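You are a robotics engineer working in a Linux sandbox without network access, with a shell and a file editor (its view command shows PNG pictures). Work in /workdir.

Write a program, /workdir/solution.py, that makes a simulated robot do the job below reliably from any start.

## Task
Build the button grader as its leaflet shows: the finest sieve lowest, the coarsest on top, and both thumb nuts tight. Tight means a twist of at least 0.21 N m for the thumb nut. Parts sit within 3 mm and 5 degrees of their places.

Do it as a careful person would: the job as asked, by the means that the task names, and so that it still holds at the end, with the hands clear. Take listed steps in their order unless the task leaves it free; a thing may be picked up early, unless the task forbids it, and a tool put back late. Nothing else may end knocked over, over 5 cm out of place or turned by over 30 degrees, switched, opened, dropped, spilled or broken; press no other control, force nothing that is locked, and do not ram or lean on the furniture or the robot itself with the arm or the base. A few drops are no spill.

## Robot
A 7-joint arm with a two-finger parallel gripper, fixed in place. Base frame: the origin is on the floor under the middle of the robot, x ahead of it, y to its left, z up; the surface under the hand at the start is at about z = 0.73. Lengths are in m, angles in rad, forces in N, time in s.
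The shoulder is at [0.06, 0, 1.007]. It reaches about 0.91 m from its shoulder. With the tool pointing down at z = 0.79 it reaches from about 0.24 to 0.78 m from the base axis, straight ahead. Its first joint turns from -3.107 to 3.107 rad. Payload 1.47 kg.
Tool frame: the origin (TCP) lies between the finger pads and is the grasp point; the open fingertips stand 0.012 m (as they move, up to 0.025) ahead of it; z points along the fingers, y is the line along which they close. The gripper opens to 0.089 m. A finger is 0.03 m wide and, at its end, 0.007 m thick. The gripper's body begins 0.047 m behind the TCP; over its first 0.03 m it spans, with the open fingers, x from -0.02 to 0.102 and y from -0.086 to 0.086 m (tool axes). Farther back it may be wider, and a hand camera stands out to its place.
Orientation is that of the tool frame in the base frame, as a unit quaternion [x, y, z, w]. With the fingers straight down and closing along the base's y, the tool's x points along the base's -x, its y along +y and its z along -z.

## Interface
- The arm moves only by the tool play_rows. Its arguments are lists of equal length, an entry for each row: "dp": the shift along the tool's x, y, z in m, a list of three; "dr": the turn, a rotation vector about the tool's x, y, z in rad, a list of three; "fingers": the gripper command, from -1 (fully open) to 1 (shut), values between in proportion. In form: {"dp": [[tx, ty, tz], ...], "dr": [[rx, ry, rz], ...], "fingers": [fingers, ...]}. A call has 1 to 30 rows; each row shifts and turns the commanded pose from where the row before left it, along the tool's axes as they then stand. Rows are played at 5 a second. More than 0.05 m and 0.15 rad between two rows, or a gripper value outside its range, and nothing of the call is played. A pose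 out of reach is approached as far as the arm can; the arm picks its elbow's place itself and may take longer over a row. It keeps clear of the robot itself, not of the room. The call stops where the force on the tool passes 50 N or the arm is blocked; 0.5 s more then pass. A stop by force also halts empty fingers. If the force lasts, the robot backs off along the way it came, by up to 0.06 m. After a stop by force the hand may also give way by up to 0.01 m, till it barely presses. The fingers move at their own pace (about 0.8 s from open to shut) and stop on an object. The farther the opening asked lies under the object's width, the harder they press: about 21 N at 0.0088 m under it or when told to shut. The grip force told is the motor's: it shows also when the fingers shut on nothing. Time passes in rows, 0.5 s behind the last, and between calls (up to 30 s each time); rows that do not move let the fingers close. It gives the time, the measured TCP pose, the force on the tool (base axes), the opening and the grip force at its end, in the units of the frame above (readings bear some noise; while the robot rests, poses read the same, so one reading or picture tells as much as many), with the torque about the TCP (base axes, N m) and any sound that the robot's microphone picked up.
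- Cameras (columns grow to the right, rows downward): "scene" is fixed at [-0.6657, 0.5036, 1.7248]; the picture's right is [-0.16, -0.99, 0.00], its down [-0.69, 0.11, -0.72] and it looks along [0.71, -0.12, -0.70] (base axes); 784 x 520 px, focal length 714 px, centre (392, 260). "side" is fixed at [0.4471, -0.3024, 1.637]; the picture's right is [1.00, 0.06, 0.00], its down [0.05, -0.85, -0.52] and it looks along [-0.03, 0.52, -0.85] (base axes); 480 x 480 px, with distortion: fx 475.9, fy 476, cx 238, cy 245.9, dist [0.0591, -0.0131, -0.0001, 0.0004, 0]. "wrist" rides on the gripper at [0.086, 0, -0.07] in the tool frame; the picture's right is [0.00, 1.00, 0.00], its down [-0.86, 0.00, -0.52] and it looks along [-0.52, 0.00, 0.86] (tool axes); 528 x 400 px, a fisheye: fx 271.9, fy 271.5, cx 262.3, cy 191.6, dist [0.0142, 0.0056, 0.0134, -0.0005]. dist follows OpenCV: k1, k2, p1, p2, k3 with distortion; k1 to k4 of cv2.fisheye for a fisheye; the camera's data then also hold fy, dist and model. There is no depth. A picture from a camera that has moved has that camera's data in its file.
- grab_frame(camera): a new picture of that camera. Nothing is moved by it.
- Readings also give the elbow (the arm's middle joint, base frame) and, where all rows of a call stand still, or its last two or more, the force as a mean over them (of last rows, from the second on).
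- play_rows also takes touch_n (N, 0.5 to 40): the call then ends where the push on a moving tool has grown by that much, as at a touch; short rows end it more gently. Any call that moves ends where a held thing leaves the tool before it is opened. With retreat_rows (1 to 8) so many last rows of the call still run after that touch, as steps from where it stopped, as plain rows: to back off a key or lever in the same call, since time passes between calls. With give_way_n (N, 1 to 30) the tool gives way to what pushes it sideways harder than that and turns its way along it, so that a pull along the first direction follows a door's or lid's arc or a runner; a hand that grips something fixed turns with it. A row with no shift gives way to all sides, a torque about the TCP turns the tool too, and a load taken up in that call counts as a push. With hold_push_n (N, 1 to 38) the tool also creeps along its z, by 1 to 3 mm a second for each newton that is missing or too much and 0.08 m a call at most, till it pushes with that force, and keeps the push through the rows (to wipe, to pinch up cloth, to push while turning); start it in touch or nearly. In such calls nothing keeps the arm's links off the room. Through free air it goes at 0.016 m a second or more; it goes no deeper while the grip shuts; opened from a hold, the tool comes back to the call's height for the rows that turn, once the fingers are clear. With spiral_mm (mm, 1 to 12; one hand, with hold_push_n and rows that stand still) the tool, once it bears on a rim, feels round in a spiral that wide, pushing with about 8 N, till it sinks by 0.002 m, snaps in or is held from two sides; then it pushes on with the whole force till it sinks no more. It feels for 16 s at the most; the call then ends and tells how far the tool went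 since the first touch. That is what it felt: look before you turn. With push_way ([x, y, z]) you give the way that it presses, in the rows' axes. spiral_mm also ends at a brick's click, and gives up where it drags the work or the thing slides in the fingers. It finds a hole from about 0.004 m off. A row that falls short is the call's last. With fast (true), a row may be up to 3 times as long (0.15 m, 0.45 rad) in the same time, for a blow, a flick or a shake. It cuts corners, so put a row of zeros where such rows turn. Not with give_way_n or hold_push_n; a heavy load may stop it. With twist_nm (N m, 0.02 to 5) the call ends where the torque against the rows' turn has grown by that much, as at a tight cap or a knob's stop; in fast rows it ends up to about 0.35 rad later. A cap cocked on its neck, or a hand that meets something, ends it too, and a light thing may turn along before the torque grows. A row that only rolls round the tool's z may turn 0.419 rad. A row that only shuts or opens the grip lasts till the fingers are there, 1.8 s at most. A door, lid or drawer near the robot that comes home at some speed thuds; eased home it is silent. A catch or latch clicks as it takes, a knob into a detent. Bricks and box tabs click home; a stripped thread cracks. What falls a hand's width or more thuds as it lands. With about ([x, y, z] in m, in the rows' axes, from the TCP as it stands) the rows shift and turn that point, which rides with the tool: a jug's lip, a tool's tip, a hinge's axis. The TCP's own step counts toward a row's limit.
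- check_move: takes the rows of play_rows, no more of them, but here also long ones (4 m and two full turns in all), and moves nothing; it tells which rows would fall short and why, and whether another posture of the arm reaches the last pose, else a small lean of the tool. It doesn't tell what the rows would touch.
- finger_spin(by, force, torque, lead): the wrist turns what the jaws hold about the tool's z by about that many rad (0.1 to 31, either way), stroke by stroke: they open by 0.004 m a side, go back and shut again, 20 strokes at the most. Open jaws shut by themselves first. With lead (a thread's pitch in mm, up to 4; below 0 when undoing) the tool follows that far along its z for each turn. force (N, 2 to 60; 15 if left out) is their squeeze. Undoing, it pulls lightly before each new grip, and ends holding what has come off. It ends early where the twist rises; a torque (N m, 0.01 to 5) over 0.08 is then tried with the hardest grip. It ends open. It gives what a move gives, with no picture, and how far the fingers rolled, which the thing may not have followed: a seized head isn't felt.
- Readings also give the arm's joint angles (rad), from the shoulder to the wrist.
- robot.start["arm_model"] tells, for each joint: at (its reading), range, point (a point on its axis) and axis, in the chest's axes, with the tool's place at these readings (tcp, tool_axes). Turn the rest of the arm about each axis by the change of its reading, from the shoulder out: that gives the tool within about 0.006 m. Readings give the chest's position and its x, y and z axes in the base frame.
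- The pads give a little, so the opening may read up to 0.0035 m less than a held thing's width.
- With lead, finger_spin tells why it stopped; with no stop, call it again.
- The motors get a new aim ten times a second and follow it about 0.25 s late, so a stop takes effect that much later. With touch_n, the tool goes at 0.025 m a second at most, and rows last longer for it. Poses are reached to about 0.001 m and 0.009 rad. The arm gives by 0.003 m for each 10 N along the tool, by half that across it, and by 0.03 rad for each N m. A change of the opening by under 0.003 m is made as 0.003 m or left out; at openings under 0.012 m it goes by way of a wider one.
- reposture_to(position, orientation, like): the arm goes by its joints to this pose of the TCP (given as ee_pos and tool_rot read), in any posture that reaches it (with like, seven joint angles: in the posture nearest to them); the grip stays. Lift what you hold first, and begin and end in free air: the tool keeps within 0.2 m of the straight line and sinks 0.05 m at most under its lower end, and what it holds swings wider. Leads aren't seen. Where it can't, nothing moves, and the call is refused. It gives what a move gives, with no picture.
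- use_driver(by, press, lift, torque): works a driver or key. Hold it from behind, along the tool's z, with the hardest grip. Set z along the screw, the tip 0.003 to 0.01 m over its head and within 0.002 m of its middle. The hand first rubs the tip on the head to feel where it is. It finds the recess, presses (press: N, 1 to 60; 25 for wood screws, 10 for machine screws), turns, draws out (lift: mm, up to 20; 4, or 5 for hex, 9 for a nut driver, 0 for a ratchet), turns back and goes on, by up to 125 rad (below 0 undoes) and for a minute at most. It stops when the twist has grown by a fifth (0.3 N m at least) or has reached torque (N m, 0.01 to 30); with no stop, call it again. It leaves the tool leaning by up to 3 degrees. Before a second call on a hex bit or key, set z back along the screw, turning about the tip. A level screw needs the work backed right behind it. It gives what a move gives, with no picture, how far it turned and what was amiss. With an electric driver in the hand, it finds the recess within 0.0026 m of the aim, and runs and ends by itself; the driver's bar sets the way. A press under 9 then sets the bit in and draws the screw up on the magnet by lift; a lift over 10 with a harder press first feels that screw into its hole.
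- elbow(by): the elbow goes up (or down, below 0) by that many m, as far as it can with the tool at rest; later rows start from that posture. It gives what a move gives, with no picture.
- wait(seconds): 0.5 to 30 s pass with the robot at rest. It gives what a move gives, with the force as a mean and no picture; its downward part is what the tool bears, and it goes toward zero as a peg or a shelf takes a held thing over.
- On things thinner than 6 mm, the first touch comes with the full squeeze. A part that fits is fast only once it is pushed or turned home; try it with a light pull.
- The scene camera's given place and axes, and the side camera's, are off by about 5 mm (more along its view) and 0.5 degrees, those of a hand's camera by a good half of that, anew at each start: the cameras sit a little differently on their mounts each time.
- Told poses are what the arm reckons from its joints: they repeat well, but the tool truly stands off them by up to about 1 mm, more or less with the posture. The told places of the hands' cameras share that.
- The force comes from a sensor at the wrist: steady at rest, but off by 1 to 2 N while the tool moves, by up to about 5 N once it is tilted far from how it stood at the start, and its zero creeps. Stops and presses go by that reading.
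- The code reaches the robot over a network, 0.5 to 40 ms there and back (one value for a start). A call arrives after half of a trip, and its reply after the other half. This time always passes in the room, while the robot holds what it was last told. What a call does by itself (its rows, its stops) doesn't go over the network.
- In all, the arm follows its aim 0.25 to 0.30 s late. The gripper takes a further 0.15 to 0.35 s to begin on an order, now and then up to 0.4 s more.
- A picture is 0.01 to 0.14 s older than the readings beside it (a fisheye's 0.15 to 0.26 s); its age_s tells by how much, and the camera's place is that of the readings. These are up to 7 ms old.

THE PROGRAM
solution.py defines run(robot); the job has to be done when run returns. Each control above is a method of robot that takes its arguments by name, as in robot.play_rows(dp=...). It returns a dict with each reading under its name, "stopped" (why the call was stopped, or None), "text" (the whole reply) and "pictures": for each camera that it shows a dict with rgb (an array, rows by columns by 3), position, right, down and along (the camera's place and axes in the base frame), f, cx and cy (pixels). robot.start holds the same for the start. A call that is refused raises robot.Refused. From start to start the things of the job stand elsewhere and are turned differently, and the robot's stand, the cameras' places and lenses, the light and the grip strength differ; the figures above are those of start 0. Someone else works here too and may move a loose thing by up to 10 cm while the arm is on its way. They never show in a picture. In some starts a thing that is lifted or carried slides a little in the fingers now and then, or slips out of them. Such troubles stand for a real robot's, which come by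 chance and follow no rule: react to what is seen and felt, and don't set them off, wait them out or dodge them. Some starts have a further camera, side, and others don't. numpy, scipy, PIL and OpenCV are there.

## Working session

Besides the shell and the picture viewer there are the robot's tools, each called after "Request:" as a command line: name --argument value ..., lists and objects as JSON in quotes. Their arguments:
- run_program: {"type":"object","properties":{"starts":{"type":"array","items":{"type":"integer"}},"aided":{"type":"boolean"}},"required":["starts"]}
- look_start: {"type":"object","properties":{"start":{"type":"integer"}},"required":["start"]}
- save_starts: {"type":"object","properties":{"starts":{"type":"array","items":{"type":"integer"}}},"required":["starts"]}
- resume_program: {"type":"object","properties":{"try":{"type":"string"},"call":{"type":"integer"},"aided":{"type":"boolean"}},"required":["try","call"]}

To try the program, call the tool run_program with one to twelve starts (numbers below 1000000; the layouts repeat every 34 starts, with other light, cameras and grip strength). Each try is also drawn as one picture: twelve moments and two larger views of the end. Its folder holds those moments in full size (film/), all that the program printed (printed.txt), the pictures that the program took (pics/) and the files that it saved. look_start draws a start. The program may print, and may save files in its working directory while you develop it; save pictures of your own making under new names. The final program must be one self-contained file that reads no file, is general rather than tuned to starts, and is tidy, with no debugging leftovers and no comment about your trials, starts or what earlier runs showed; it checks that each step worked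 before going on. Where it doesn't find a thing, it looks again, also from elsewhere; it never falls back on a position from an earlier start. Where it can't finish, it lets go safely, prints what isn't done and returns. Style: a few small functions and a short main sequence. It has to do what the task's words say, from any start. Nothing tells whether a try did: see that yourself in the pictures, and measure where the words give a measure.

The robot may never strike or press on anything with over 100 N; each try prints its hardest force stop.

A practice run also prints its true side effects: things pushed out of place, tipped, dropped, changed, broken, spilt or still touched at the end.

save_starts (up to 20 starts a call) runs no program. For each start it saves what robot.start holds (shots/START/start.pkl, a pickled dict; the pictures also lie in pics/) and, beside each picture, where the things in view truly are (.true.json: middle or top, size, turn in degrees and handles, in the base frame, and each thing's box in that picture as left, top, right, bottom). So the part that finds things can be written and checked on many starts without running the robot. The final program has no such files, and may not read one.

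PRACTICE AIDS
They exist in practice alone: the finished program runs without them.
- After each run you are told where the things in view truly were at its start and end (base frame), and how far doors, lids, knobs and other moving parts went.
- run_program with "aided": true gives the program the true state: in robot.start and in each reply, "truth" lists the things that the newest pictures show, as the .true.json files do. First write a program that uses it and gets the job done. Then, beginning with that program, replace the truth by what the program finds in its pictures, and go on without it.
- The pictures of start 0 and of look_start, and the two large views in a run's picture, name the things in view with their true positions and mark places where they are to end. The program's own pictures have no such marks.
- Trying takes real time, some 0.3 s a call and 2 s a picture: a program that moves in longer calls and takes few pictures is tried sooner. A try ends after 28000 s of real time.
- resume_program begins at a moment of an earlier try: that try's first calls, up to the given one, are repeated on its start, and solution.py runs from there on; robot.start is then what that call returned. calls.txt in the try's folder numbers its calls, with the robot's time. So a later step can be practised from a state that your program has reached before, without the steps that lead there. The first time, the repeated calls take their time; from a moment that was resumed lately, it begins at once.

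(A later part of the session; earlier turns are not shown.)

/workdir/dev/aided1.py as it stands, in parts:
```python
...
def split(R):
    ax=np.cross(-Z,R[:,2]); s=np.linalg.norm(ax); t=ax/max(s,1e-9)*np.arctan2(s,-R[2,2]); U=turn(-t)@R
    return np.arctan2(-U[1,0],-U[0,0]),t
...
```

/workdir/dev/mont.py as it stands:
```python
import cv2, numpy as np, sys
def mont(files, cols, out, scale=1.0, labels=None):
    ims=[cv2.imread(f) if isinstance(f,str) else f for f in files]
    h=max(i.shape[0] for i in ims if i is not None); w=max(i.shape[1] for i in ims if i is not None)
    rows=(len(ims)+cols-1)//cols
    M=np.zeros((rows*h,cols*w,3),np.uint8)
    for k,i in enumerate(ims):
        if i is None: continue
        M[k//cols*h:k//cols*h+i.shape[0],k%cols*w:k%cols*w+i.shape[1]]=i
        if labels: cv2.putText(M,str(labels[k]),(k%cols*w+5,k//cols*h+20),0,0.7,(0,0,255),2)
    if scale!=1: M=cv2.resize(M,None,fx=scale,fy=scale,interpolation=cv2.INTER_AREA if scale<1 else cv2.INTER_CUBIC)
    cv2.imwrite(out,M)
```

Request:
run_program --starts '[20424,20411,20414,20419,20410,20416,20428,20430,20433,20403,20413,20431]'

```text
start 20424: the program ran to its end; ended at 1457 s after 751 calls; force stops 0; side effects: none; picture: runs/089_start20424/film.png
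truly, at the start (base frame, m): catch pan middle [0.849, 0.159, 0.753], turned 76.0 degrees; blue sieve middle [0.315, 0.435, 0.753], turned -45.0 degrees; green sieve middle [0.679, 0.276, 0.753], turned -45.0 degrees; yellow sieve middle [0.322, 0.633, 0.753], turned -45.0 degrees; orange sieve middle [0.561, 0.174, 0.753], turned -61.0 degrees; red sieve middle [0.417, 0.537, 0.753], turned -45.0 degrees; sieve cover middle [0.195, 0.571, 0.753], turned -47.0 degrees; clamp bar middle [0.421, 0.279, 0.758], turned -45.0 degrees; spacer collar middle [0.635, 0.006, 0.747], turned 115.0 degrees; spacer collar middle [0.779, 0.013, 0.741], turned 49.0 degrees; thumb nut middle [0.739, -0.014, 0.741], turned 148.0 degrees; thumb nut middle [0.795, 0.062, 0.749], turned 141.0 degrees; grader base middle [0.53, 0.389, 0.846], turned -45.0 degrees; grader board middle [0.495, 0.354, 0.74], turned -45.0 degrees
truly, at the end (base frame, m): catch pan middle [0.531, 0.389, 0.769], turned 77.0 degrees; blue sieve middle [0.531, 0.389, 0.79], turned -45.0 degrees; green sieve middle [0.531, 0.388, 0.811], turned -45.0 degrees; yellow sieve middle [0.531, 0.39, 0.832], turned -45.0 degrees; orange sieve middle [0.531, 0.389, 0.853], turned -45.0 degrees; red sieve middle [0.531, 0.389, 0.874], turned -45.0 degrees; sieve cover middle [0.531, 0.389, 0.895], turned -78.0 degrees; clamp bar middle [0.53, 0.39, 0.917], turned -45.0 degrees; spacer collar middle [0.478, 0.442, 0.932], turned 147.0 degrees; spacer collar middle [0.582, 0.337, 0.932], turned -20.0 degrees; thumb nut middle [0.583, 0.337, 0.95], turned -11.0 degrees; thumb nut middle [0.478, 0.441, 0.95], turned 149.0 degrees; grader base middle [0.53, 0.389, 0.846], turned -45.0 degrees; grader board middle [0.495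, 0.354, 0.74], turned -45.0 degrees; button grader leaflet middle [0.645, 0.645, 0.863], turned -44.0 degrees
catch pan: in place
blue sieve: in place
green sieve: in place
yellow sieve: in place
orange sieve: in place
red sieve: in place
cover: in place
clamp bar: in place
right collar: in place
left collar: in place
right thumb nut: stopped in row 14: the held thing left the tool; the commanded pose is now the measured one
right thumb nut: holds 0.33 N m
right thumb nut: in place
left thumb nut: holds 0.34 N m
left thumb nut: in place
The grader is built.

start 20411: the program ran to its end; ended at 1406 s after 720 calls; force stops 0; side effects: none; picture: runs/089_start20411/film.png
truly, at the start (base frame, m): catch pan middle [0.69, -0.056, 0.752], turned -43.0 degrees; blue sieve middle [0.302, 0.408, 0.753], turned 141.0 degrees; green sieve middle [0.679, 0.276, 0.753], turned -45.0 degrees; yellow sieve middle [0.322, 0.633, 0.753], turned -45.0 degrees; orange sieve middle [0.517, 0.128, 0.753], turned 5.0 degrees; red sieve middle [0.417, 0.537, 0.753], turned -45.0 degrees; sieve cover middle [0.183, 0.548, 0.753], turned 62.0 degrees; clamp bar middle [0.421, 0.279, 0.758], turned -45.0 degrees; spacer collar middle [0.759, 0.045, 0.747], turned 16.0 degrees; spacer collar middle [0.826, 0.264, 0.742], turned -162.0 degrees; thumb nut middle [0.649, 0.156, 0.749], turned 52.0 degrees; thumb nut middle [0.706, 0.063, 0.749], turned 118.0 degrees
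truly, at the end (base frame, m): catch pan middle [0.531, 0.389, 0.769], turned 45.0 degrees; blue sieve middle [0.531, 0.388, 0.79], turned -45.0 degrees; green sieve middle [0.531, 0.389, 0.811], turned -45.0 degrees; yellow sieve middle [0.531, 0.389, 0.832], turned -45.0 degrees; orange sieve middle [0.53, 0.39, 0.853], turned -45.0 degrees; red sieve middle [0.53, 0.389, 0.874], turned -45.0 degrees; sieve cover middle [0.53, 0.389, 0.895], turned 31.0 degrees; clamp bar middle [0.53, 0.389, 0.917], turned -45.0 degrees; spacer collar middle [0.478, 0.441, 0.932], turned 58.0 degrees; spacer collar middle [0.582, 0.336, 0.932], turned -88.0 degrees; thumb nut middle [0.478, 0.441, 0.95], turned 54.0 degrees; thumb nut middle [0.582, 0.336, 0.95], turned 120.0 degrees; grader base middle [0.53, 0.389, 0.846], turned -45.0 degrees; grader board middle [0.495, 0.353, 0.74], turned -45.0 degrees; button grader leaflet middle [0.666, 0.626, 0.863], turned -56.0 degrees
catch pan: in place
blue sieve: in place
green sieve: in place
yellow sieve: it has moved
yellow sieve: in place
orange sieve: in place
red sieve: in place
cover: in place
clamp bar: in place
right collar: stopped in row 13: the held thing left the tool; the commanded pose is now the measured one
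right collar: in place
left collar: in place
right thumb nut: holds 0.40 N m
right thumb nut: in place
left thumb nut: holds 0.37 N m
left thumb nut: in place
The grader is built.

start 20414: the program ran to its end; ended at 1374 s after 668 calls; force stops 0; side effects: none; picture: runs/089_start20414/film.png
truly, at the start (base frame, m): catch pan middle [0.704, 0.11, 0.753], turned -45.0 degrees; blue sieve middle [0.198, 0.314, 0.753], turned 122.0 degrees; green sieve middle [0.608, 0.205, 0.753], turned -45.0 degrees; yellow sieve middle [0.251, 0.562, 0.753], turned -45.0 degrees; orange sieve middle [0.465, 0.076, 0.753], turned -40.0 degrees; red sieve middle [0.346, 0.467, 0.753], turned -45.0 degrees; sieve cover middle [0.148, 0.46, 0.753], turned -45.0 degrees; clamp bar middle [0.35, 0.209, 0.758], turned -45.0 degrees; spacer collar middle [0.685, -0.083, 0.741], turned -127.0 degrees; spacer collar middle [0.574, -0.085, 0.747], turned 115.0 degrees; thumb nut middle [0.734, -0.035, 0.74], turned 95.0 degrees; thumb nut middle [0.577, -0.021, 0.749], turned -46.0 degrees
truly, at the end (base frame, m): catch pan middle [0.46, 0.318, 0.769], turned 74.0 degrees; blue sieve middle [0.46, 0.318, 0.79], turned -46.0 degrees; green sieve middle [0.46, 0.318, 0.811], turned -45.0 degrees; yellow sieve middle [0.46, 0.318, 0.832], turned -45.0 degrees; orange sieve middle [0.461, 0.318, 0.853], turned -45.0 degrees; red sieve middle [0.461, 0.318, 0.874], turned -45.0 degrees; sieve cover middle [0.461, 0.317, 0.895], turned -76.0 degrees; clamp bar middle [0.46, 0.319, 0.917], turned -45.0 degrees; spacer collar middle [0.408, 0.371, 0.932], turned -44.0 degrees; spacer collar middle [0.511, 0.266, 0.932], turned 161.0 degrees; thumb nut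 middle [0.511, 0.265, 0.95], turned 139.0 degrees; thumb nut middle [0.408, 0.371, 0.95], turned -40.0 degrees; grader base middle [0.459, 0.318, 0.846], turned -45.0 degrees; grader board middle [0.424, 0.283, 0.74], turned -45.0 degrees; button grader leaflet middle [0.589, 0.535, 0.863], turned -40.0 degrees
catch pan: in place
blue sieve: in place
green sieve: in place
yellow sieve: in place
orange sieve: in place
red sieve: in place
cover: in place
clamp bar: in place
right collar: in place
left collar: in place
right thumb nut: holds 0.34 N m
right thumb nut: in place
left thumb nut: it isn't where it was seen; looking again
left thumb nut: holds 0.36 N m
left thumb nut: in place
The grader is built.

start 20419: the program ran to its end; ended at 1417 s after 703 calls; force stops 0; side effects: none; picture: runs/089_start20419/film.png
truly, at the start (base frame, m): catch pan middle [0.5, -0.383, 0.751], turned 101.0 degrees; blue sieve middle [0.338, 0.256, 0.753], turned -114.0 degrees; green sieve middle [0.553, -0.155, 0.753], turned -2.0 degrees; yellow sieve middle [0.525, 0.37, 0.753], turned -90.0 degrees; orange sieve middle [0.337, -0.138, 0.753], turned 87.0 degrees; red sieve middle [0.525, 0.235, 0.753], turned -90.0 degrees; sieve cover middle [0.388, 0.419, 0.753], turned 142.0 degrees; clamp bar middle [0.345, 0.05, 0.758], turned -90.0 degrees; spacer collar middle [0.406, -0.393, 0.741], turned 3.0 degrees; spacer collar middle [0.414, -0.35, 0.747], turned -178.0 degrees; thumb nut middle [0.321, -0.262, 0.749], turned -179.0 degrees; thumb nut middle [0.316, -0.33, 0.749], turned -29.0 degrees; grader base middle [0.5, 0.05, 0.846], turned -90.0 degrees; grader board middle [0.45, 0.05, 0.74], turned -90.0 degrees; button grader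 leaflet middle [0.739, -0.045, 0.863], turned -88.0 degrees
truly, at the end (base frame, m): catch pan middle [0.5, 0.05, 0.769], turned -152.0 degrees; blue sieve middle [0.5, 0.051, 0.79], turned -90.0 degrees; green sieve middle [0.499, 0.05, 0.811], turned -89.0 degrees; yellow sieve middle [0.499, 0.049, 0.832], turned -90.0 degrees; orange sieve middle [0.499, 0.049, 0.853], turned -90.0 degrees; red sieve middle [0.499, 0.049, 0.874], turned -90.0 degrees; sieve cover middle [0.5, 0.05, 0.895], turned 97.0 degrees; clamp bar middle [0.5, 0.05, 0.917], turned -90.0 degrees; spacer collar middle [0.499, -0.023, 0.932], turned 142.0 degrees; spacer collar middle [0.499, 0.124, 0.932], turned -116.0 degrees; thumb nut middle [0.5, 0.124, 0.95], turned -140.0 degrees; thumb nut middle [0.5, -0.024, 0.95], turned -4.0 degrees; grader base middle [0.5, 0.05, 0.846], turned -90.0 degrees; grader board middle [0.45, 0.05, 0.74], turned -90.0 degrees; button grader leaflet middle [0.739, -0.045, 0.863], turned -88.0 degrees
catch pan: in place
blue sieve: in place
green sieve: it has moved
green sieve: in place
yellow sieve: in place
orange sieve: in place
red sieve: in place
cover: in place
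clamp bar: stopped in row 4: the held thing left the tool; the commanded pose is now the measured one
clamp bar: it isn't where it was seen; looking again
clamp bar: in place
right collar: in place
left collar: in place
right thumb nut: holds 0.29 N m
right thumb nut: in place
left thumb nut: holds 0.27 N m
left thumb nut: in place
The grader is built.

start 20410: the program ran to its end; ended at 1323 s after 660 calls; force stops 0; side effects: none; picture: runs/089_start20410/film.png
truly, at the start (base frame, m): catch pan middle [0.556, -0.512, 0.753], turned 98.0 degrees; blue sieve middle [0.403, 0.069, 0.753], turned -173.0 degrees; green sieve middle [0.525, -0.285, 0.753], turned -90.0 degrees; yellow sieve middle [0.525, 0.22, 0.753], turned -90.0 degrees; orange sieve middle [0.38, -0.285, 0.753], turned -90.0 degrees; red sieve middle [0.525, 0.085, 0.753], turned -90.0 degrees; sieve cover middle [0.331, 0.271, 0.753], turned 173.0 degrees; clamp bar middle [0.345, -0.1, 0.758], turned -90.0 degrees; spacer collar middle [0.318, -0.528, 0.743], turned -142.0 degrees; spacer collar middle [0.323, -0.361, 0.747], turned 172.0 degrees; thumb nut middle [0.446, -0.371, 0.749], turned -176.0 degrees; thumb nut middle [0.368, -0.508, 0.749], turned -56.0 degrees; grader base middle [0.5, -0.1, 0.846], turned -90.0 degrees; grader board middle [0.45, -0.1, 0.74], turned -90.0 degrees; button grader leaflet middle [0.755, -0.159, 0.863], turned -92.0 degrees
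truly, at the end (base frame, m): catch pan middle [0.5, -0.099, 0.769], turned 65.0 degrees; blue sieve middle [0.5, -0.099, 0.79], turned -90.0 degrees; green sieve middle [0.5, -0.1, 0.811], turned -89.0 degrees; yellow sieve middle [0.5, -0.099, 0.832], turned -90.0 degrees; orange sieve middle [0.5, -0.1, 0.853], turned -90.0 degrees; red sieve middle [0.5, -0.1, 0.874], turned -90.0 degrees; sieve cover middle [0.5, -0.101, 0.895], turned 111.0 degrees; clamp bar middle [0.501, -0.1, 0.917], turned -90.0 degrees; spacer collar middle [0.5, -0.173, 0.932], turned -13.0 degrees; spacer collar middle [0.5, -0.026, 0.932], turned -127.0 degrees; thumb nut middle [0.5, -0.026, 0.95], turned -157.0 degrees; thumb nut middle [0.5, -0.174, 0.95], turned -37.0 degrees; grader base middle [0.5, -0.1, 0.846], turned -90.0 degrees; grader board middle [0.45, -0.1, 0.74], turned -90.0 degrees; button grader leaflet middle [0.755, -0.159, 0.863], turned -92.0 degrees
catch pan: in place
blue sieve: in place
green sieve: in place
yellow sieve: in place
orange sieve: in place
red sieve: in place
cover: in place
clamp bar: in place
right collar: stopped in row 20: the held thing left the tool; the commanded pose is now the measured one
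right collar: stopped in row 8: the held thing left the tool; the commanded pose is now the measured one
right collar: in place
left collar: in place
right thumb nut: holds 0.35 N m
right thumb nut: in place
left thumb nut: holds 0.36 N m
left thumb nut: in place
The grader is built.

start 20416: the program ran to its end; ended at 1283 s after 627 calls; force stops 0; side effects: none; picture: runs/089_start20416/film.png
truly, at the start (base frame, m): catch pan middle [0.647, -0.509, 0.753], turned 116.0 degrees; blue sieve middle [0.378, 0.039, 0.753], turned 167.0 degrees; green sieve middle [0.575, -0.335, 0.753], turned -90.0 degrees; yellow sieve middle [0.575, 0.17, 0.753], turned -90.0 degrees; orange sieve middle [0.43, -0.335, 0.753], turned -90.0 degrees; red sieve middle [0.575, 0.035, 0.753], turned -90.0 degrees; sieve cover middle [0.408, 0.186, 0.753], turned 54.0 degrees; clamp bar middle [0.395, -0.15, 0.758], turned -90.0 degrees; spacer collar middle [0.361, -0.582, 0.742], turned 108.0 degrees; spacer collar middle [0.409, -0.593, 0.738], turned 166.0 degrees; thumb nut middle [0.543, -0.495, 0.749], turned 32.0 degrees; thumb nut middle [0.478, -0.519, 0.749], turned -101.0 degrees; grader base middle [0.55, -0.15, 0.846], turned -90.0 degrees; grader board middle [0.5, -0.15, 0.74], turned -90.0 degrees
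truly, at the end (base frame, m): catch pan middle [0.55, -0.15, 0.769], turned 115.0 degrees; blue sieve middle [0.55, -0.15, 0.79], turned -88.0 degrees; green sieve middle [0.55, -0.15, 0.811], turned -89.0 degrees; yellow sieve middle [0.549, -0.15, 0.832], turned -89.0 degrees; orange sieve middle [0.55, -0.151, 0.853], turned -90.0 degrees; red sieve middle [0.55, -0.15, 0.874], turned -90.0 degrees; sieve cover middle [0.549, -0.15, 0.895], turned 10.0 degrees; clamp bar middle [0.55, -0.149, 0.917], turned -90.0 degrees; spacer collar middle [0.549, -0.076, 0.932], turned -152.0 degrees; spacer collar middle [0.55, -0.224, 0.932], turned -163.0 degrees; thumb nut middle [0.549, -0.076, 0.95], turned 50.0 degrees; thumb nut middle [0.55, -0.224, 0.95], turned -112.0 degrees; grader base middle [0.55, -0.15, 0.846], turned -90.0 degrees; grader board middle [0.5, -0.15, 0.74], turned -90.0 degrees; button grader leaflet middle [0.808, -0.201, 0.863], turned -99.0 degrees
catch pan: in place
blue sieve: in place
green sieve: in place
yellow sieve: in place
orange sieve: in place
red sieve: in place
cover: in place
clamp bar: in place
right collar: in place
left collar: in place
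right thumb nut: holds 0.37 N m
right thumb nut: in place
left thumb nut: holds 0.40 N m
left thumb nut: in place
The grader is built.

start 20428: the program ran to its end; ended at 1235 s after 606 calls; force stops 0; side effects: none; picture: runs/089_start20428/film.png
truly, at the start (base frame, m): catch pan middle [0.8, 0.162, 0.753], turned -90.0 degrees; blue sieve middle [0.227, 0.414, 0.753], turned 54.0 degrees; green sieve middle [0.608, 0.276, 0.753], turned -45.0 degrees; yellow sieve middle [0.251, 0.633, 0.753], turned -45.0 degrees; orange sieve middle [0.48, 0.158, 0.753], turned -99.0 degrees; red sieve middle [0.346, 0.537, 0.753], turned -45.0 degrees; sieve cover middle [0.122, 0.534, 0.753], turned -150.0 degrees; clamp bar middle [0.35, 0.279, 0.758], turned -45.0 degrees; spacer collar middle [0.622, -0.055, 0.743], turned -96.0 degrees; spacer collar middle [0.706, 0.06, 0.747], turned -8.0 degrees; thumb nut middle [0.598, 0.105, 0.749], turned 19.0 degrees; thumb nut middle [0.666, 0.154, 0.749], turned 43.0 degrees
truly, at the end (base frame, m): catch pan middle [0.46, 0.389, 0.769], turned -1.0 degrees; blue sieve middle [0.459, 0.389, 0.79], turned -45.0 degrees; green sieve middle [0.46, 0.388, 0.811], turned -45.0 degrees; yellow sieve middle [0.459, 0.388, 0.832], turned -45.0 degrees; orange sieve middle [0.46, 0.388, 0.853], turned -45.0 degrees; red sieve middle [0.46, 0.388, 0.874], turned -45.0 degrees; sieve cover middle [0.46, 0.388, 0.895], turned 165.0 degrees; clamp bar middle [0.46, 0.389, 0.917], turned -45.0 degrees; spacer collar middle [0.407, 0.441, 0.932], turned 1.0 degrees; spacer collar middle [0.512, 0.336, 0.932], turned 27.0 degrees; thumb nut middle [0.512, 0.336, 0.95], turned 8.0 degrees; thumb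 nut middle [0.407, 0.441, 0.95], turned 51.0 degrees; grader base middle [0.46, 0.389, 0.846], turned -45.0 degrees; grader board middle [0.424, 0.353, 0.74], turned -45.0 degrees; button grader leaflet middle [0.619, 0.602, 0.863], turned -45.0 degrees
catch pan: in place
blue sieve: in place
green sieve: in place
yellow sieve: in place
orange sieve: in place
red sieve: in place
cover: in place
clamp bar: in place
right collar: in place
left collar: in place
right thumb nut: holds 0.34 N m
right thumb nut: in place
left thumb nut: holds 0.36 N m
left thumb nut: in place
The grader is built.

start 20430: the program ran to its end; ended at 1282 s after 643 calls; force stops 0; side effects: none; picture: runs/089_start20430/film.png
truly, at the start (base frame, m): catch pan middle [0.848, 0.1, 0.753], turned -31.0 degrees; blue sieve middle [0.313, 0.383, 0.753], turned 126.0 degrees; green sieve middle [0.714, 0.24, 0.753], turned -45.0 degrees; yellow sieve middle [0.357, 0.598, 0.753], turned -45.0 degrees; orange sieve middle [0.583, 0.093, 0.753], turned -125.0 degrees; red sieve middle [0.453, 0.502, 0.753], turned -45.0 degrees; sieve cover middle [0.182, 0.474, 0.753], turned 135.0 degrees; clamp bar middle [0.456, 0.244, 0.758], turned -45.0 degrees; spacer collar middle [0.861, 0.211, 0.747], turned -128.0 degrees; spacer collar middle [0.683, 0.161, 0.747], turned -156.0 degrees; thumb nut middle [0.711, 0.116, 0.749], turned 168.0 degrees; thumb nut middle [0.645, -0.004, 0.749], turned 64.0 degrees; grader base middle [0.566, 0.354, 0.846], turned -45.0 degrees; grader board middle [0.53, 0.318, 0.74], turned -45.0 degrees
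truly, at the end (base frame, m): catch pan middle [0.566, 0.354, 0.769], turned 30.0 degrees; blue sieve middle [0.566, 0.354, 0.79], turned -45.0 degrees; green sieve middle [0.566, 0.354, 0.811], turned -45.0 degrees; yellow sieve middle [0.565, 0.354, 0.832], turned -45.0 degrees; orange sieve middle [0.566, 0.354, 0.853], turned -45.0 degrees; red sieve middle [0.565, 0.353, 0.874], turned -44.0 degrees; sieve cover middle [0.565, 0.353, 0.895], turned 90.0 degrees; clamp bar middle [0.566, 0.353, 0.917], turned -45.0 degrees; spacer collar middle [0.617, 0.301, 0.932], turned 151.0 degrees; spacer collar middle [0.514, 0.406, 0.932], turned -75.0 degrees; thumb nut middle [0.513, 0.406, 0.95], turned 179.0 degrees; thumb nut middle [0.618, 0.301, 0.95], turned 71.0 degrees; grader base middle [0.566, 0.354, 0.846], turned -45.0 degrees; grader board middle [0.53, 0.318, 0.74], turned -45.0 degrees; button grader leaflet middle [0.768, 0.493, 0.863], turned -43.0 degrees
catch pan: in place
blue sieve: in place
green sieve: in place
yellow sieve: in place
orange sieve: in place
red sieve: in place
cover: in place
clamp bar: in place
right collar: in place
left collar: in place
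right thumb nut: holds 0.35 N m
right thumb nut: in place
left thumb nut: holds 0.34 N m
left thumb nut: in place
The grader is built.

start 20433: the program ran to its end; ended at 1252 s after 625 calls; force stops 0; side effects: none; picture: runs/089_start20433/film.png
truly, at the start (base frame, m): catch pan middle [0.839, 0.187, 0.753], turned 145.0 degrees; blue sieve middle [0.278, 0.414, 0.753], turned -154.0 degrees; green sieve middle [0.679, 0.276, 0.753], turned -45.0 degrees; yellow sieve middle [0.322, 0.633, 0.753], turned -45.0 degrees; orange sieve middle [0.543, 0.153, 0.753], turned -24.0 degrees; red sieve middle [0.417, 0.537, 0.753], turned -45.0 degrees; sieve cover middle [0.172, 0.503, 0.753], turned -36.0 degrees; clamp bar middle [0.421, 0.279, 0.758], turned -45.0 degrees; spacer collar middle [0.61, 0.081, 0.747], turned -149.0 degrees; spacer collar middle [0.731, -0.003, 0.747], turned 99.0 degrees; thumb nut middle [0.762, 0.246, 0.749], turned -132.0 degrees; thumb nut middle [0.726, 0.095, 0.749], turned 116.0 degrees
truly, at the end (base frame, m): catch pan middle [0.531, 0.39, 0.769], turned 160.0 degrees; blue sieve middle [0.53, 0.389, 0.79], turned -44.0 degrees; green sieve middle [0.531, 0.39, 0.811], turned -45.0 degrees; yellow sieve middle [0.531, 0.389, 0.832], turned -45.0 degrees; orange sieve middle [0.531, 0.388, 0.853], turned -45.0 degrees; red sieve middle [0.531, 0.388, 0.874], turned -45.0 degrees; sieve cover middle [0.531, 0.388, 0.895], turned -62.0 degrees; clamp bar middle [0.53, 0.39, 0.917], turned -45.0 degrees; spacer collar middle [0.478, 0.441, 0.932], turned -116.0 degrees; spacer collar middle [0.582, 0.336, 0.932], turned 132.0 degrees; thumb nut middle [0.478, 0.441, 0.95], turned -128.0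 degrees; thumb nut middle [0.583, 0.336, 0.95], turned 113.0 degrees; grader base middle [0.53, 0.389, 0.846], turned -45.0 degrees; grader board middle [0.495, 0.354, 0.74], turned -45.0 degrees; button grader leaflet middle [0.676, 0.616, 0.863], turned -52.0 degrees
catch pan: in place
blue sieve: in place
green sieve: in place
yellow sieve: stopped in row 6: the held thing left the tool; the commanded pose is now the measured one
yellow sieve: in place
orange sieve: in place
red sieve: in place
cover: in place
clamp bar: in place
right collar: in place
left collar: in place
right thumb nut: holds 0.44 N m
right thumb nut: in place
left thumb nut: holds 0.42 N m
left thumb nut: in place
The grader is built.

start 20403: the program ran to its end; ended at 1412 s after 700 calls; force stops 0; side effects: none; picture: runs/089_start20403/film.png
truly, at the start (base frame, m): catch pan middle [0.781, 0.164, 0.752], turned -100.0 degrees; blue sieve middle [0.234, 0.333, 0.753], turned 131.0 degrees; green sieve middle [0.608, 0.205, 0.753], turned -45.0 degrees; yellow sieve middle [0.251, 0.562, 0.753], turned -45.0 degrees; orange sieve middle [0.506, 0.103, 0.753], turned -45.0 degrees; red sieve middle [0.346, 0.467, 0.753], turned -45.0 degrees; sieve cover middle [0.126, 0.427, 0.753], turned 78.0 degrees; clamp bar middle [0.35, 0.209, 0.758], turned -45.0 degrees; spacer collar middle [0.689, 0.074, 0.747], turned 87.0 degrees; spacer collar middle [0.772, -0.006, 0.738], turned -167.0 degrees; thumb nut middle [0.583, -0.015, 0.749], turned -98.0 degrees; thumb nut middle [0.738, 0.049, 0.749], turned 119.0 degrees; grader base middle [0.46, 0.318, 0.846], turned -45.0 degrees; grader board middle [0.424, 0.283, 0.74], turned -45.0 degrees
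truly, at the end (base frame, m): catch pan middle [0.46, 0.318, 0.769], turned -105.0 degrees; blue sieve middle [0.461, 0.318, 0.79], turned -45.0 degrees; green sieve middle [0.46, 0.318, 0.811], turned -46.0 degrees; yellow sieve middle [0.46, 0.318, 0.832], turned -45.0 degrees; orange sieve middle [0.461, 0.318, 0.853], turned -45.0 degrees; red sieve middle [0.46, 0.318, 0.874], turned -45.0 degrees; sieve cover middle [0.46, 0.319, 0.895], turned 49.0 degrees; clamp bar middle [0.46, 0.319, 0.917], turned -45.0 degrees; spacer collar middle [0.512, 0.266, 0.932], turned 114.0 degrees; spacer collar middle [0.408, 0.37, 0.932], turned -119.0 degrees; thumb nut middle [0.407, 0.37, 0.95], turned -72.0 degrees; thumb nut middle [0.512, 0.266, 0.95], turned 124.0 degrees; grader base middle [0.46, 0.318, 0.846], turned -45.0 degrees; grader board middle [0.424, 0.283, 0.74], turned -45.0 degrees; button grader leaflet middle [0.608, 0.548, 0.863], turned -36.0 degrees
catch pan: in place
blue sieve: in place
green sieve: in place
yellow sieve: in place
orange sieve: in place
red sieve: in place
cover: in place
clamp bar: in place
right collar: in place
left collar: it has moved
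left collar: stopped in row 14: the held thing left the tool; the commanded pose is now the measured one
left collar: in place
right thumb nut: holds 0.27 N m
right thumb nut: in place
left thumb nut: holds 0.25 N m
left thumb nut: in place
The grader is built.

start 20413: the program ran to its end; ended at 1343 s after 652 calls; force stops 0; side effects: none; picture: runs/089_start20413/film.png
truly, at the start (base frame, m): catch pan middle [0.154, -0.69, 0.753], turned -137.0 degrees; blue sieve middle [0.364, -0.173, 0.753], turned -135.0 degrees; green sieve middle [0.205, -0.537, 0.753], turned -135.0 degrees; yellow sieve middle [0.526, -0.12, 0.753], turned 35.0 degrees; orange sieve middle [0.102, -0.435, 0.753], turned -135.0 degrees; red sieve middle [0.467, -0.276, 0.753], turned -135.0 degrees; sieve cover middle [0.41, -0.031, 0.753], turned -110.0 degrees; clamp bar middle [0.209, -0.279, 0.758], turned -135.0 degrees; spacer collar middle [0.015, -0.663, 0.747], turned 81.0 degrees; spacer collar middle [-0.003, -0.56, 0.747], turned 135.0 degrees; thumb nut middle [-0.026, -0.455, 0.749], turned -65.0 degrees; thumb nut middle [-0.074, -0.528, 0.749], turned -85.0 degrees
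truly, at the end (base frame, m): catch pan middle [0.318, -0.389, 0.769], turned -18.0 degrees; blue sieve middle [0.318, -0.389, 0.79], turned -135.0 degrees; green sieve middle [0.318, -0.39, 0.811], turned -135.0 degrees; yellow sieve middle [0.318, -0.39, 0.832], turned -135.0 degrees; orange sieve middle [0.318, -0.39, 0.853], turned -135.0 degrees; red sieve middle [0.318, -0.389, 0.874], turned -134.0 degrees; sieve cover middle [0.318, -0.389, 0.895], turned -170.0 degrees; clamp bar middle [0.319, -0.389, 0.917], turned -135.0 degrees; spacer collar middle [0.266, -0.441, 0.932], turned 101.0 degrees; spacer collar middle [0.37, -0.336, 0.932], turned 178.0 degrees; thumb nut middle [0.266, -0.441, 0.95], turned -53.0 degrees; thumb nut middle [0.37, -0.337, 0.95], turned -51.0 degrees; grader base middle [0.318, -0.389, 0.846], turned -135.0 degrees; grader board middle [0.283, -0.354, 0.74], turned -135.0 degrees; button grader leaflet middle [0.47, -0.57, 0.863], turned -138.0 degrees
catch pan: in place
blue sieve: in place
green sieve: in place
yellow sieve: in place
orange sieve: in place
red sieve: in place
cover: in place
clamp bar: in place
right collar: in place
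left collar: in place
right thumb nut: holds 0.34 N m
right thumb nut: in place
left thumb nut: holds 0.33 N m
left thumb nut: in place
The grader is built.

start 20431: the program ran to its end; ended at 1283 s after 661 calls; force stops 0; side effects: none; picture: runs/089_start20431/film.png
truly, at the start (base frame, m): catch pan middle [0.825, 0.209, 0.753], turned 62.0 degrees; blue sieve middle [0.231, 0.403, 0.753], turned 27.0 degrees; green sieve middle [0.643, 0.311, 0.753], turned -45.0 degrees; yellow sieve middle [0.286, 0.668, 0.753], turned -45.0 degrees; orange sieve middle [0.541, 0.209, 0.753], turned -45.0 degrees; red sieve middle [0.382, 0.573, 0.753], turned -45.0 degrees; sieve cover middle [0.156, 0.598, 0.753], turned -78.0 degrees; clamp bar middle [0.385, 0.315, 0.758], turned -45.0 degrees; spacer collar middle [0.704, 0.137, 0.747], turned 160.0 degrees; spacer collar middle [0.665, 0.027, 0.747], turned 101.0 degrees; thumb nut middle [0.61, 0.139, 0.749], turned 20.0 degrees; thumb nut middle [0.739, 0.09, 0.749], turned -132.0 degrees; grader board middle [0.46, 0.389, 0.74], turned -45.0 degrees; grader base middle [0.495, 0.424, 0.846], turned -45.0 degrees
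truly, at the end (base frame, m): catch pan middle [0.495, 0.424, 0.769], turned 109.0 degrees; blue sieve middle [0.496, 0.425, 0.79], turned -45.0 degrees; green sieve middle [0.496, 0.424, 0.811], turned -45.0 degrees; yellow sieve middle [0.496, 0.424, 0.832], turned -46.0 degrees; orange sieve middle [0.495, 0.424, 0.853], turned -45.0 degrees; red sieve middle [0.495, 0.424, 0.874], turned -45.0 degrees; sieve cover middle [0.496, 0.423, 0.895], turned -108.0 degrees; clamp bar middle [0.495, 0.424, 0.917], turned -45.0 degrees; spacer collar middle [0.547, 0.372, 0.932], turned -151.0 degrees; spacer collar middle [0.443, 0.477, 0.932], turned 152.0 degrees; thumb nut middle [0.443, 0.477, 0.95], turned 58.0 degrees; thumb nut middle [0.547, 0.372, 0.95], turned -137.0 degrees; grader base middle [0.495, 0.424, 0.846], turned -45.0 degrees; grader board middle [0.46, 0.389, 0.74], turned -45.0 degrees; button grader leaflet middle [0.689, 0.612, 0.863], turned -46.0 degrees
catch pan: in place
blue sieve: in place
green sieve: in place
yellow sieve: in place
orange sieve: in place
red sieve: in place
cover: in place
clamp bar: in place
right collar: in place
left collar: in place
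right thumb nut: holds 0.25 N m
right thumb nut: in place
left thumb nut: stopped in row 7: the held thing left the tool; the commanded pose is now the measured one
left thumb nut: holds 0.28 N m
left thumb nut: in place
The grader is built.
```

View /workdir/runs/089_start20419/film.png

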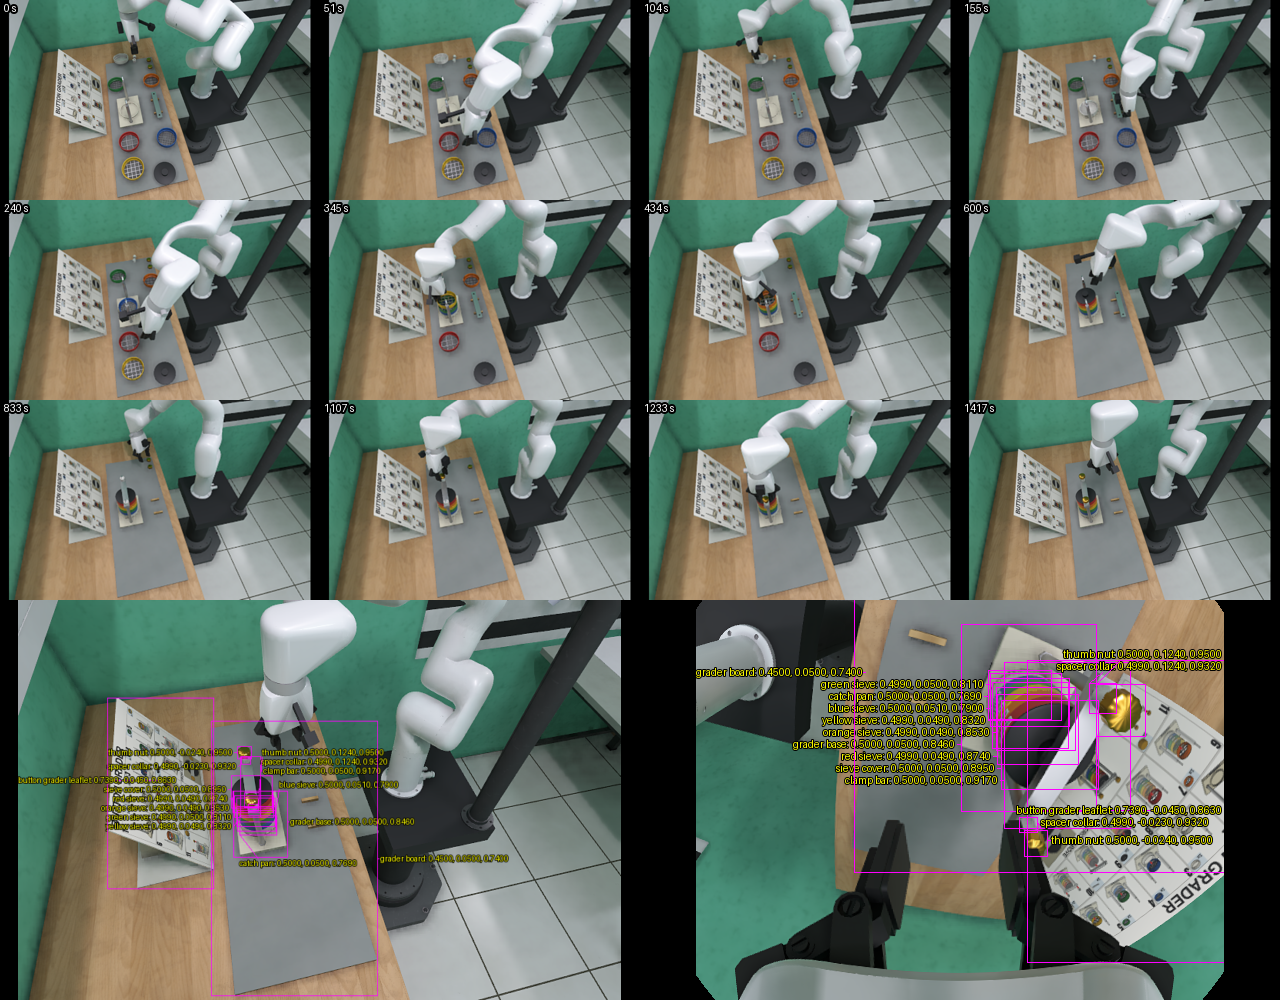

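```bash
cd /workdir; cp solution.py dev/solution_v089.py; cp -r src dev/src_v089; cmp solution.py runs/089_start20431/solution.py && echo same; grep -n -i "truth\|debug\|\bopen(\|imwrite\|pickle\|trial\|start [0-9]\|layout" solution.py; grep -n "#" solution.py | cut -c1-150; grep -h -c "left the tool" runs/089_*/printed.txt | tr '\n' ' '; cd dev; python - <<'E'
import glob,cv2
from mont import mont
fs=[sorted(glob.glob(d+'/film/*.png'))[-1] for d in sorted(glob.glob('/workdir/runs/089_*'))]
mont([cv2.resize(cv2.imread(f),(480,320),interpolation=cv2.INTER_AREA) for f in fs],4,'b.png',1.0,[f.split('start')[1][:5] for f in fs])
E
```

```text
same
258:        trials = places[:, None] @ nudge(steps * RANDOM.uniform(0.3, 1, steps.shape[:2] + (1,)))
259:        score = scores(trials.reshape(-1, 4, 4), blur).reshape(len(places), -1)
261:        places = trials[kept, score.argmax(1)[kept]]
20:# ---------------------------------------------------------------- geometry
123:# Origins: the middle of each loose part, the middle of the base's and the board's underside, the middle of the leaflet's foot.
144:# ---------------------------------------------------------------- vision
147:        "blue": (220, 22, 0.35), "brass": (62, 34, 0.58)}  # hue, its range, least saturation
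370:# ---------------------------------------------------------------- the arm
375:WRIST = moved(spin(TURNS[::2]), np.array([[0.085, 0, -0.247], [0.115, 0, -0.34]])).reshape(-1, 3)  # wherever the elbow may be
532:            if joints[5] < 0:  # a wrist that has flipped over swings wide on its way back
559:# ---------------------------------------------------------------- the things on the table
568:        self.tries = self.misses = 0  # goes at it so far, and grasps that have failed in a row
569:        self.keyed = self.label_seen = False  # a keyed part's label is to face the front
593:        self.rests = [Thing("rest", REST), Thing("rest", REST)]  # the bar waits on them
594:        self.held = self.grip = None  # the held part, and the hand's pose in that part's axes
706:# ---------------------------------------------------------------- finding things
708:FLAT = np.array([15 * MM, 15 * MM, 0, 0, 0, 8 * DEG])  # how far a thing that lies flat may be off
711:CLEAR = {SIEVE: 0.25, PAN: 0.45, COVER: 0.35, BAR: 0.45, COLLAR: 0.35, NUT: 0.24, BASE: 0.35}  # least quality of a true match
933:# ---------------------------------------------------------------- taking and placing
935:THREAD = 7.3 * MM  # a thumb nut's way from the start of its thread to the collar
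936:HOME = 2.5 * MM  # a part that stops lower than this over its seat has gone home
937:TIGHT = 0.21  # N m
939:STROKE = 4.0  # the fingers' roll in one stroke on a nut, well inside the last joint's range
940:PADS = pose(0.018 * Z)  # where shut fingers hold a thing, in the tool frame
941:STANDOFF = pose(-0.055 * Z)  # where the hand stops before a grasp, for a last look
999:    swapped = (part.shape is BAR) * ((bench.base.pose @ spin(turns))[:, :3, 0] @ part.pose[:3, 0] < 0)  # end for end
1 2 1 0 0 0 1 1 0 0 1 1 
```

View /workdir/dev/b.png

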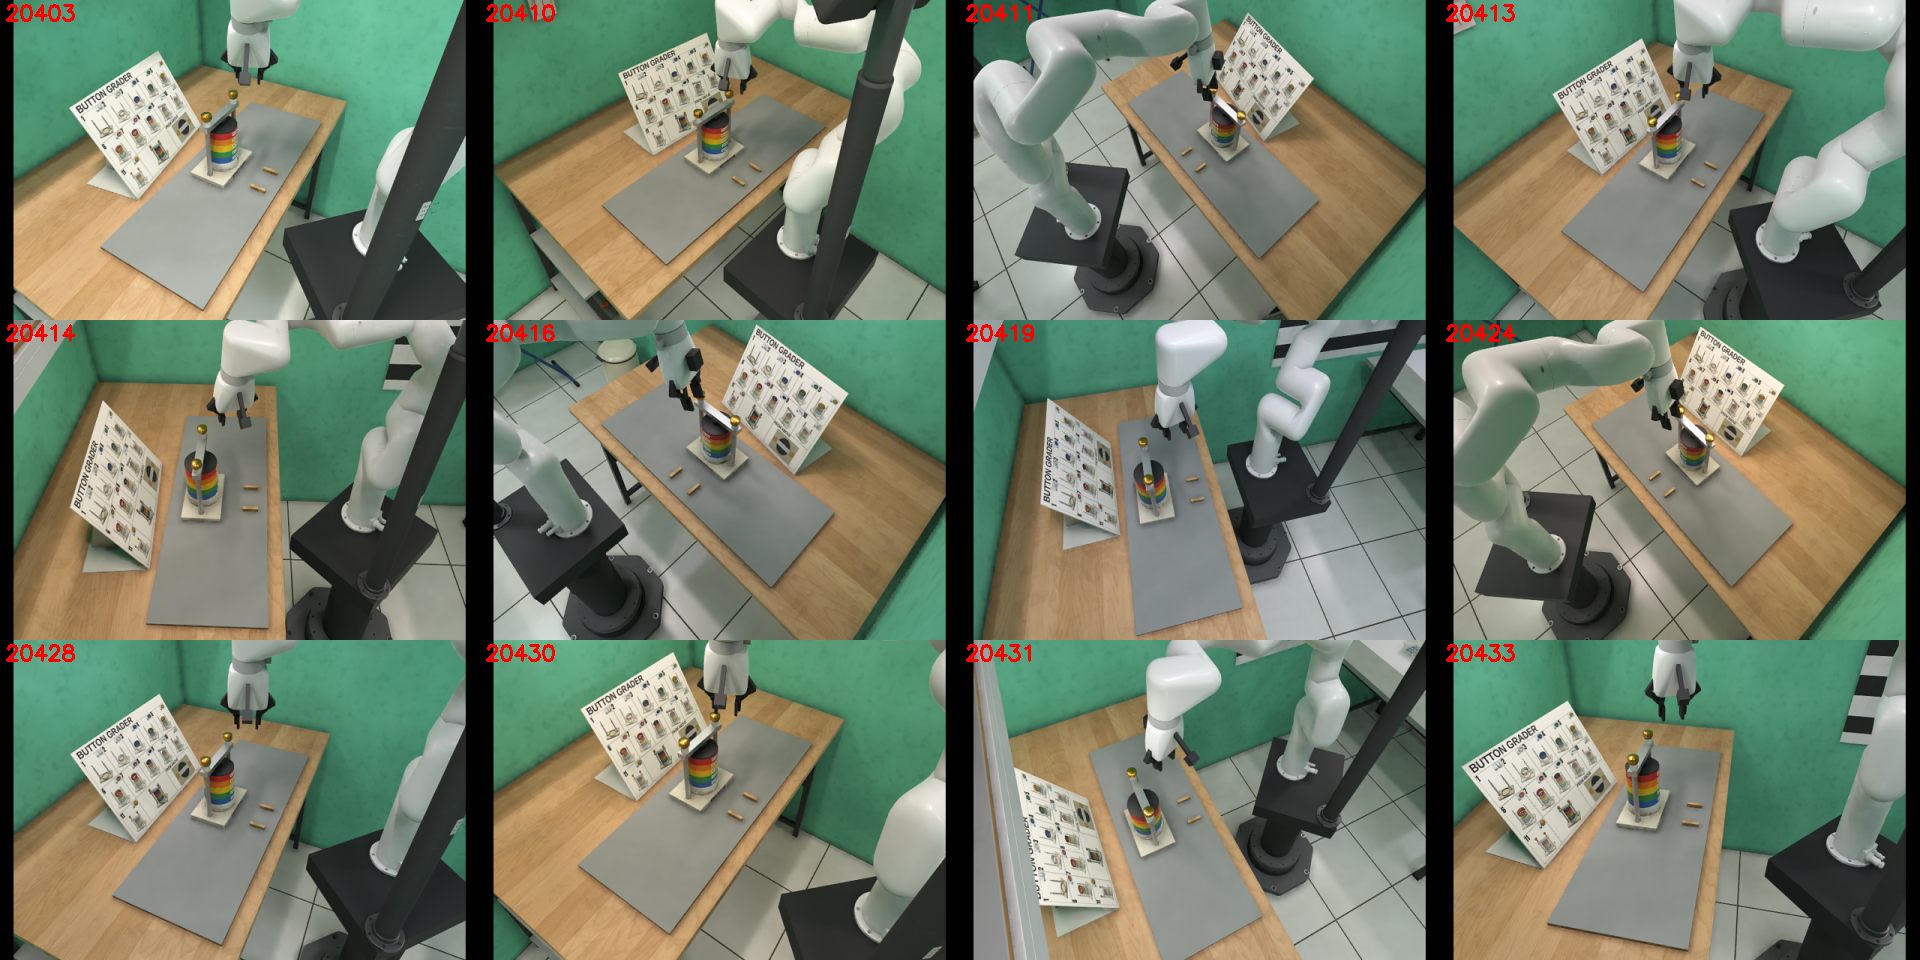

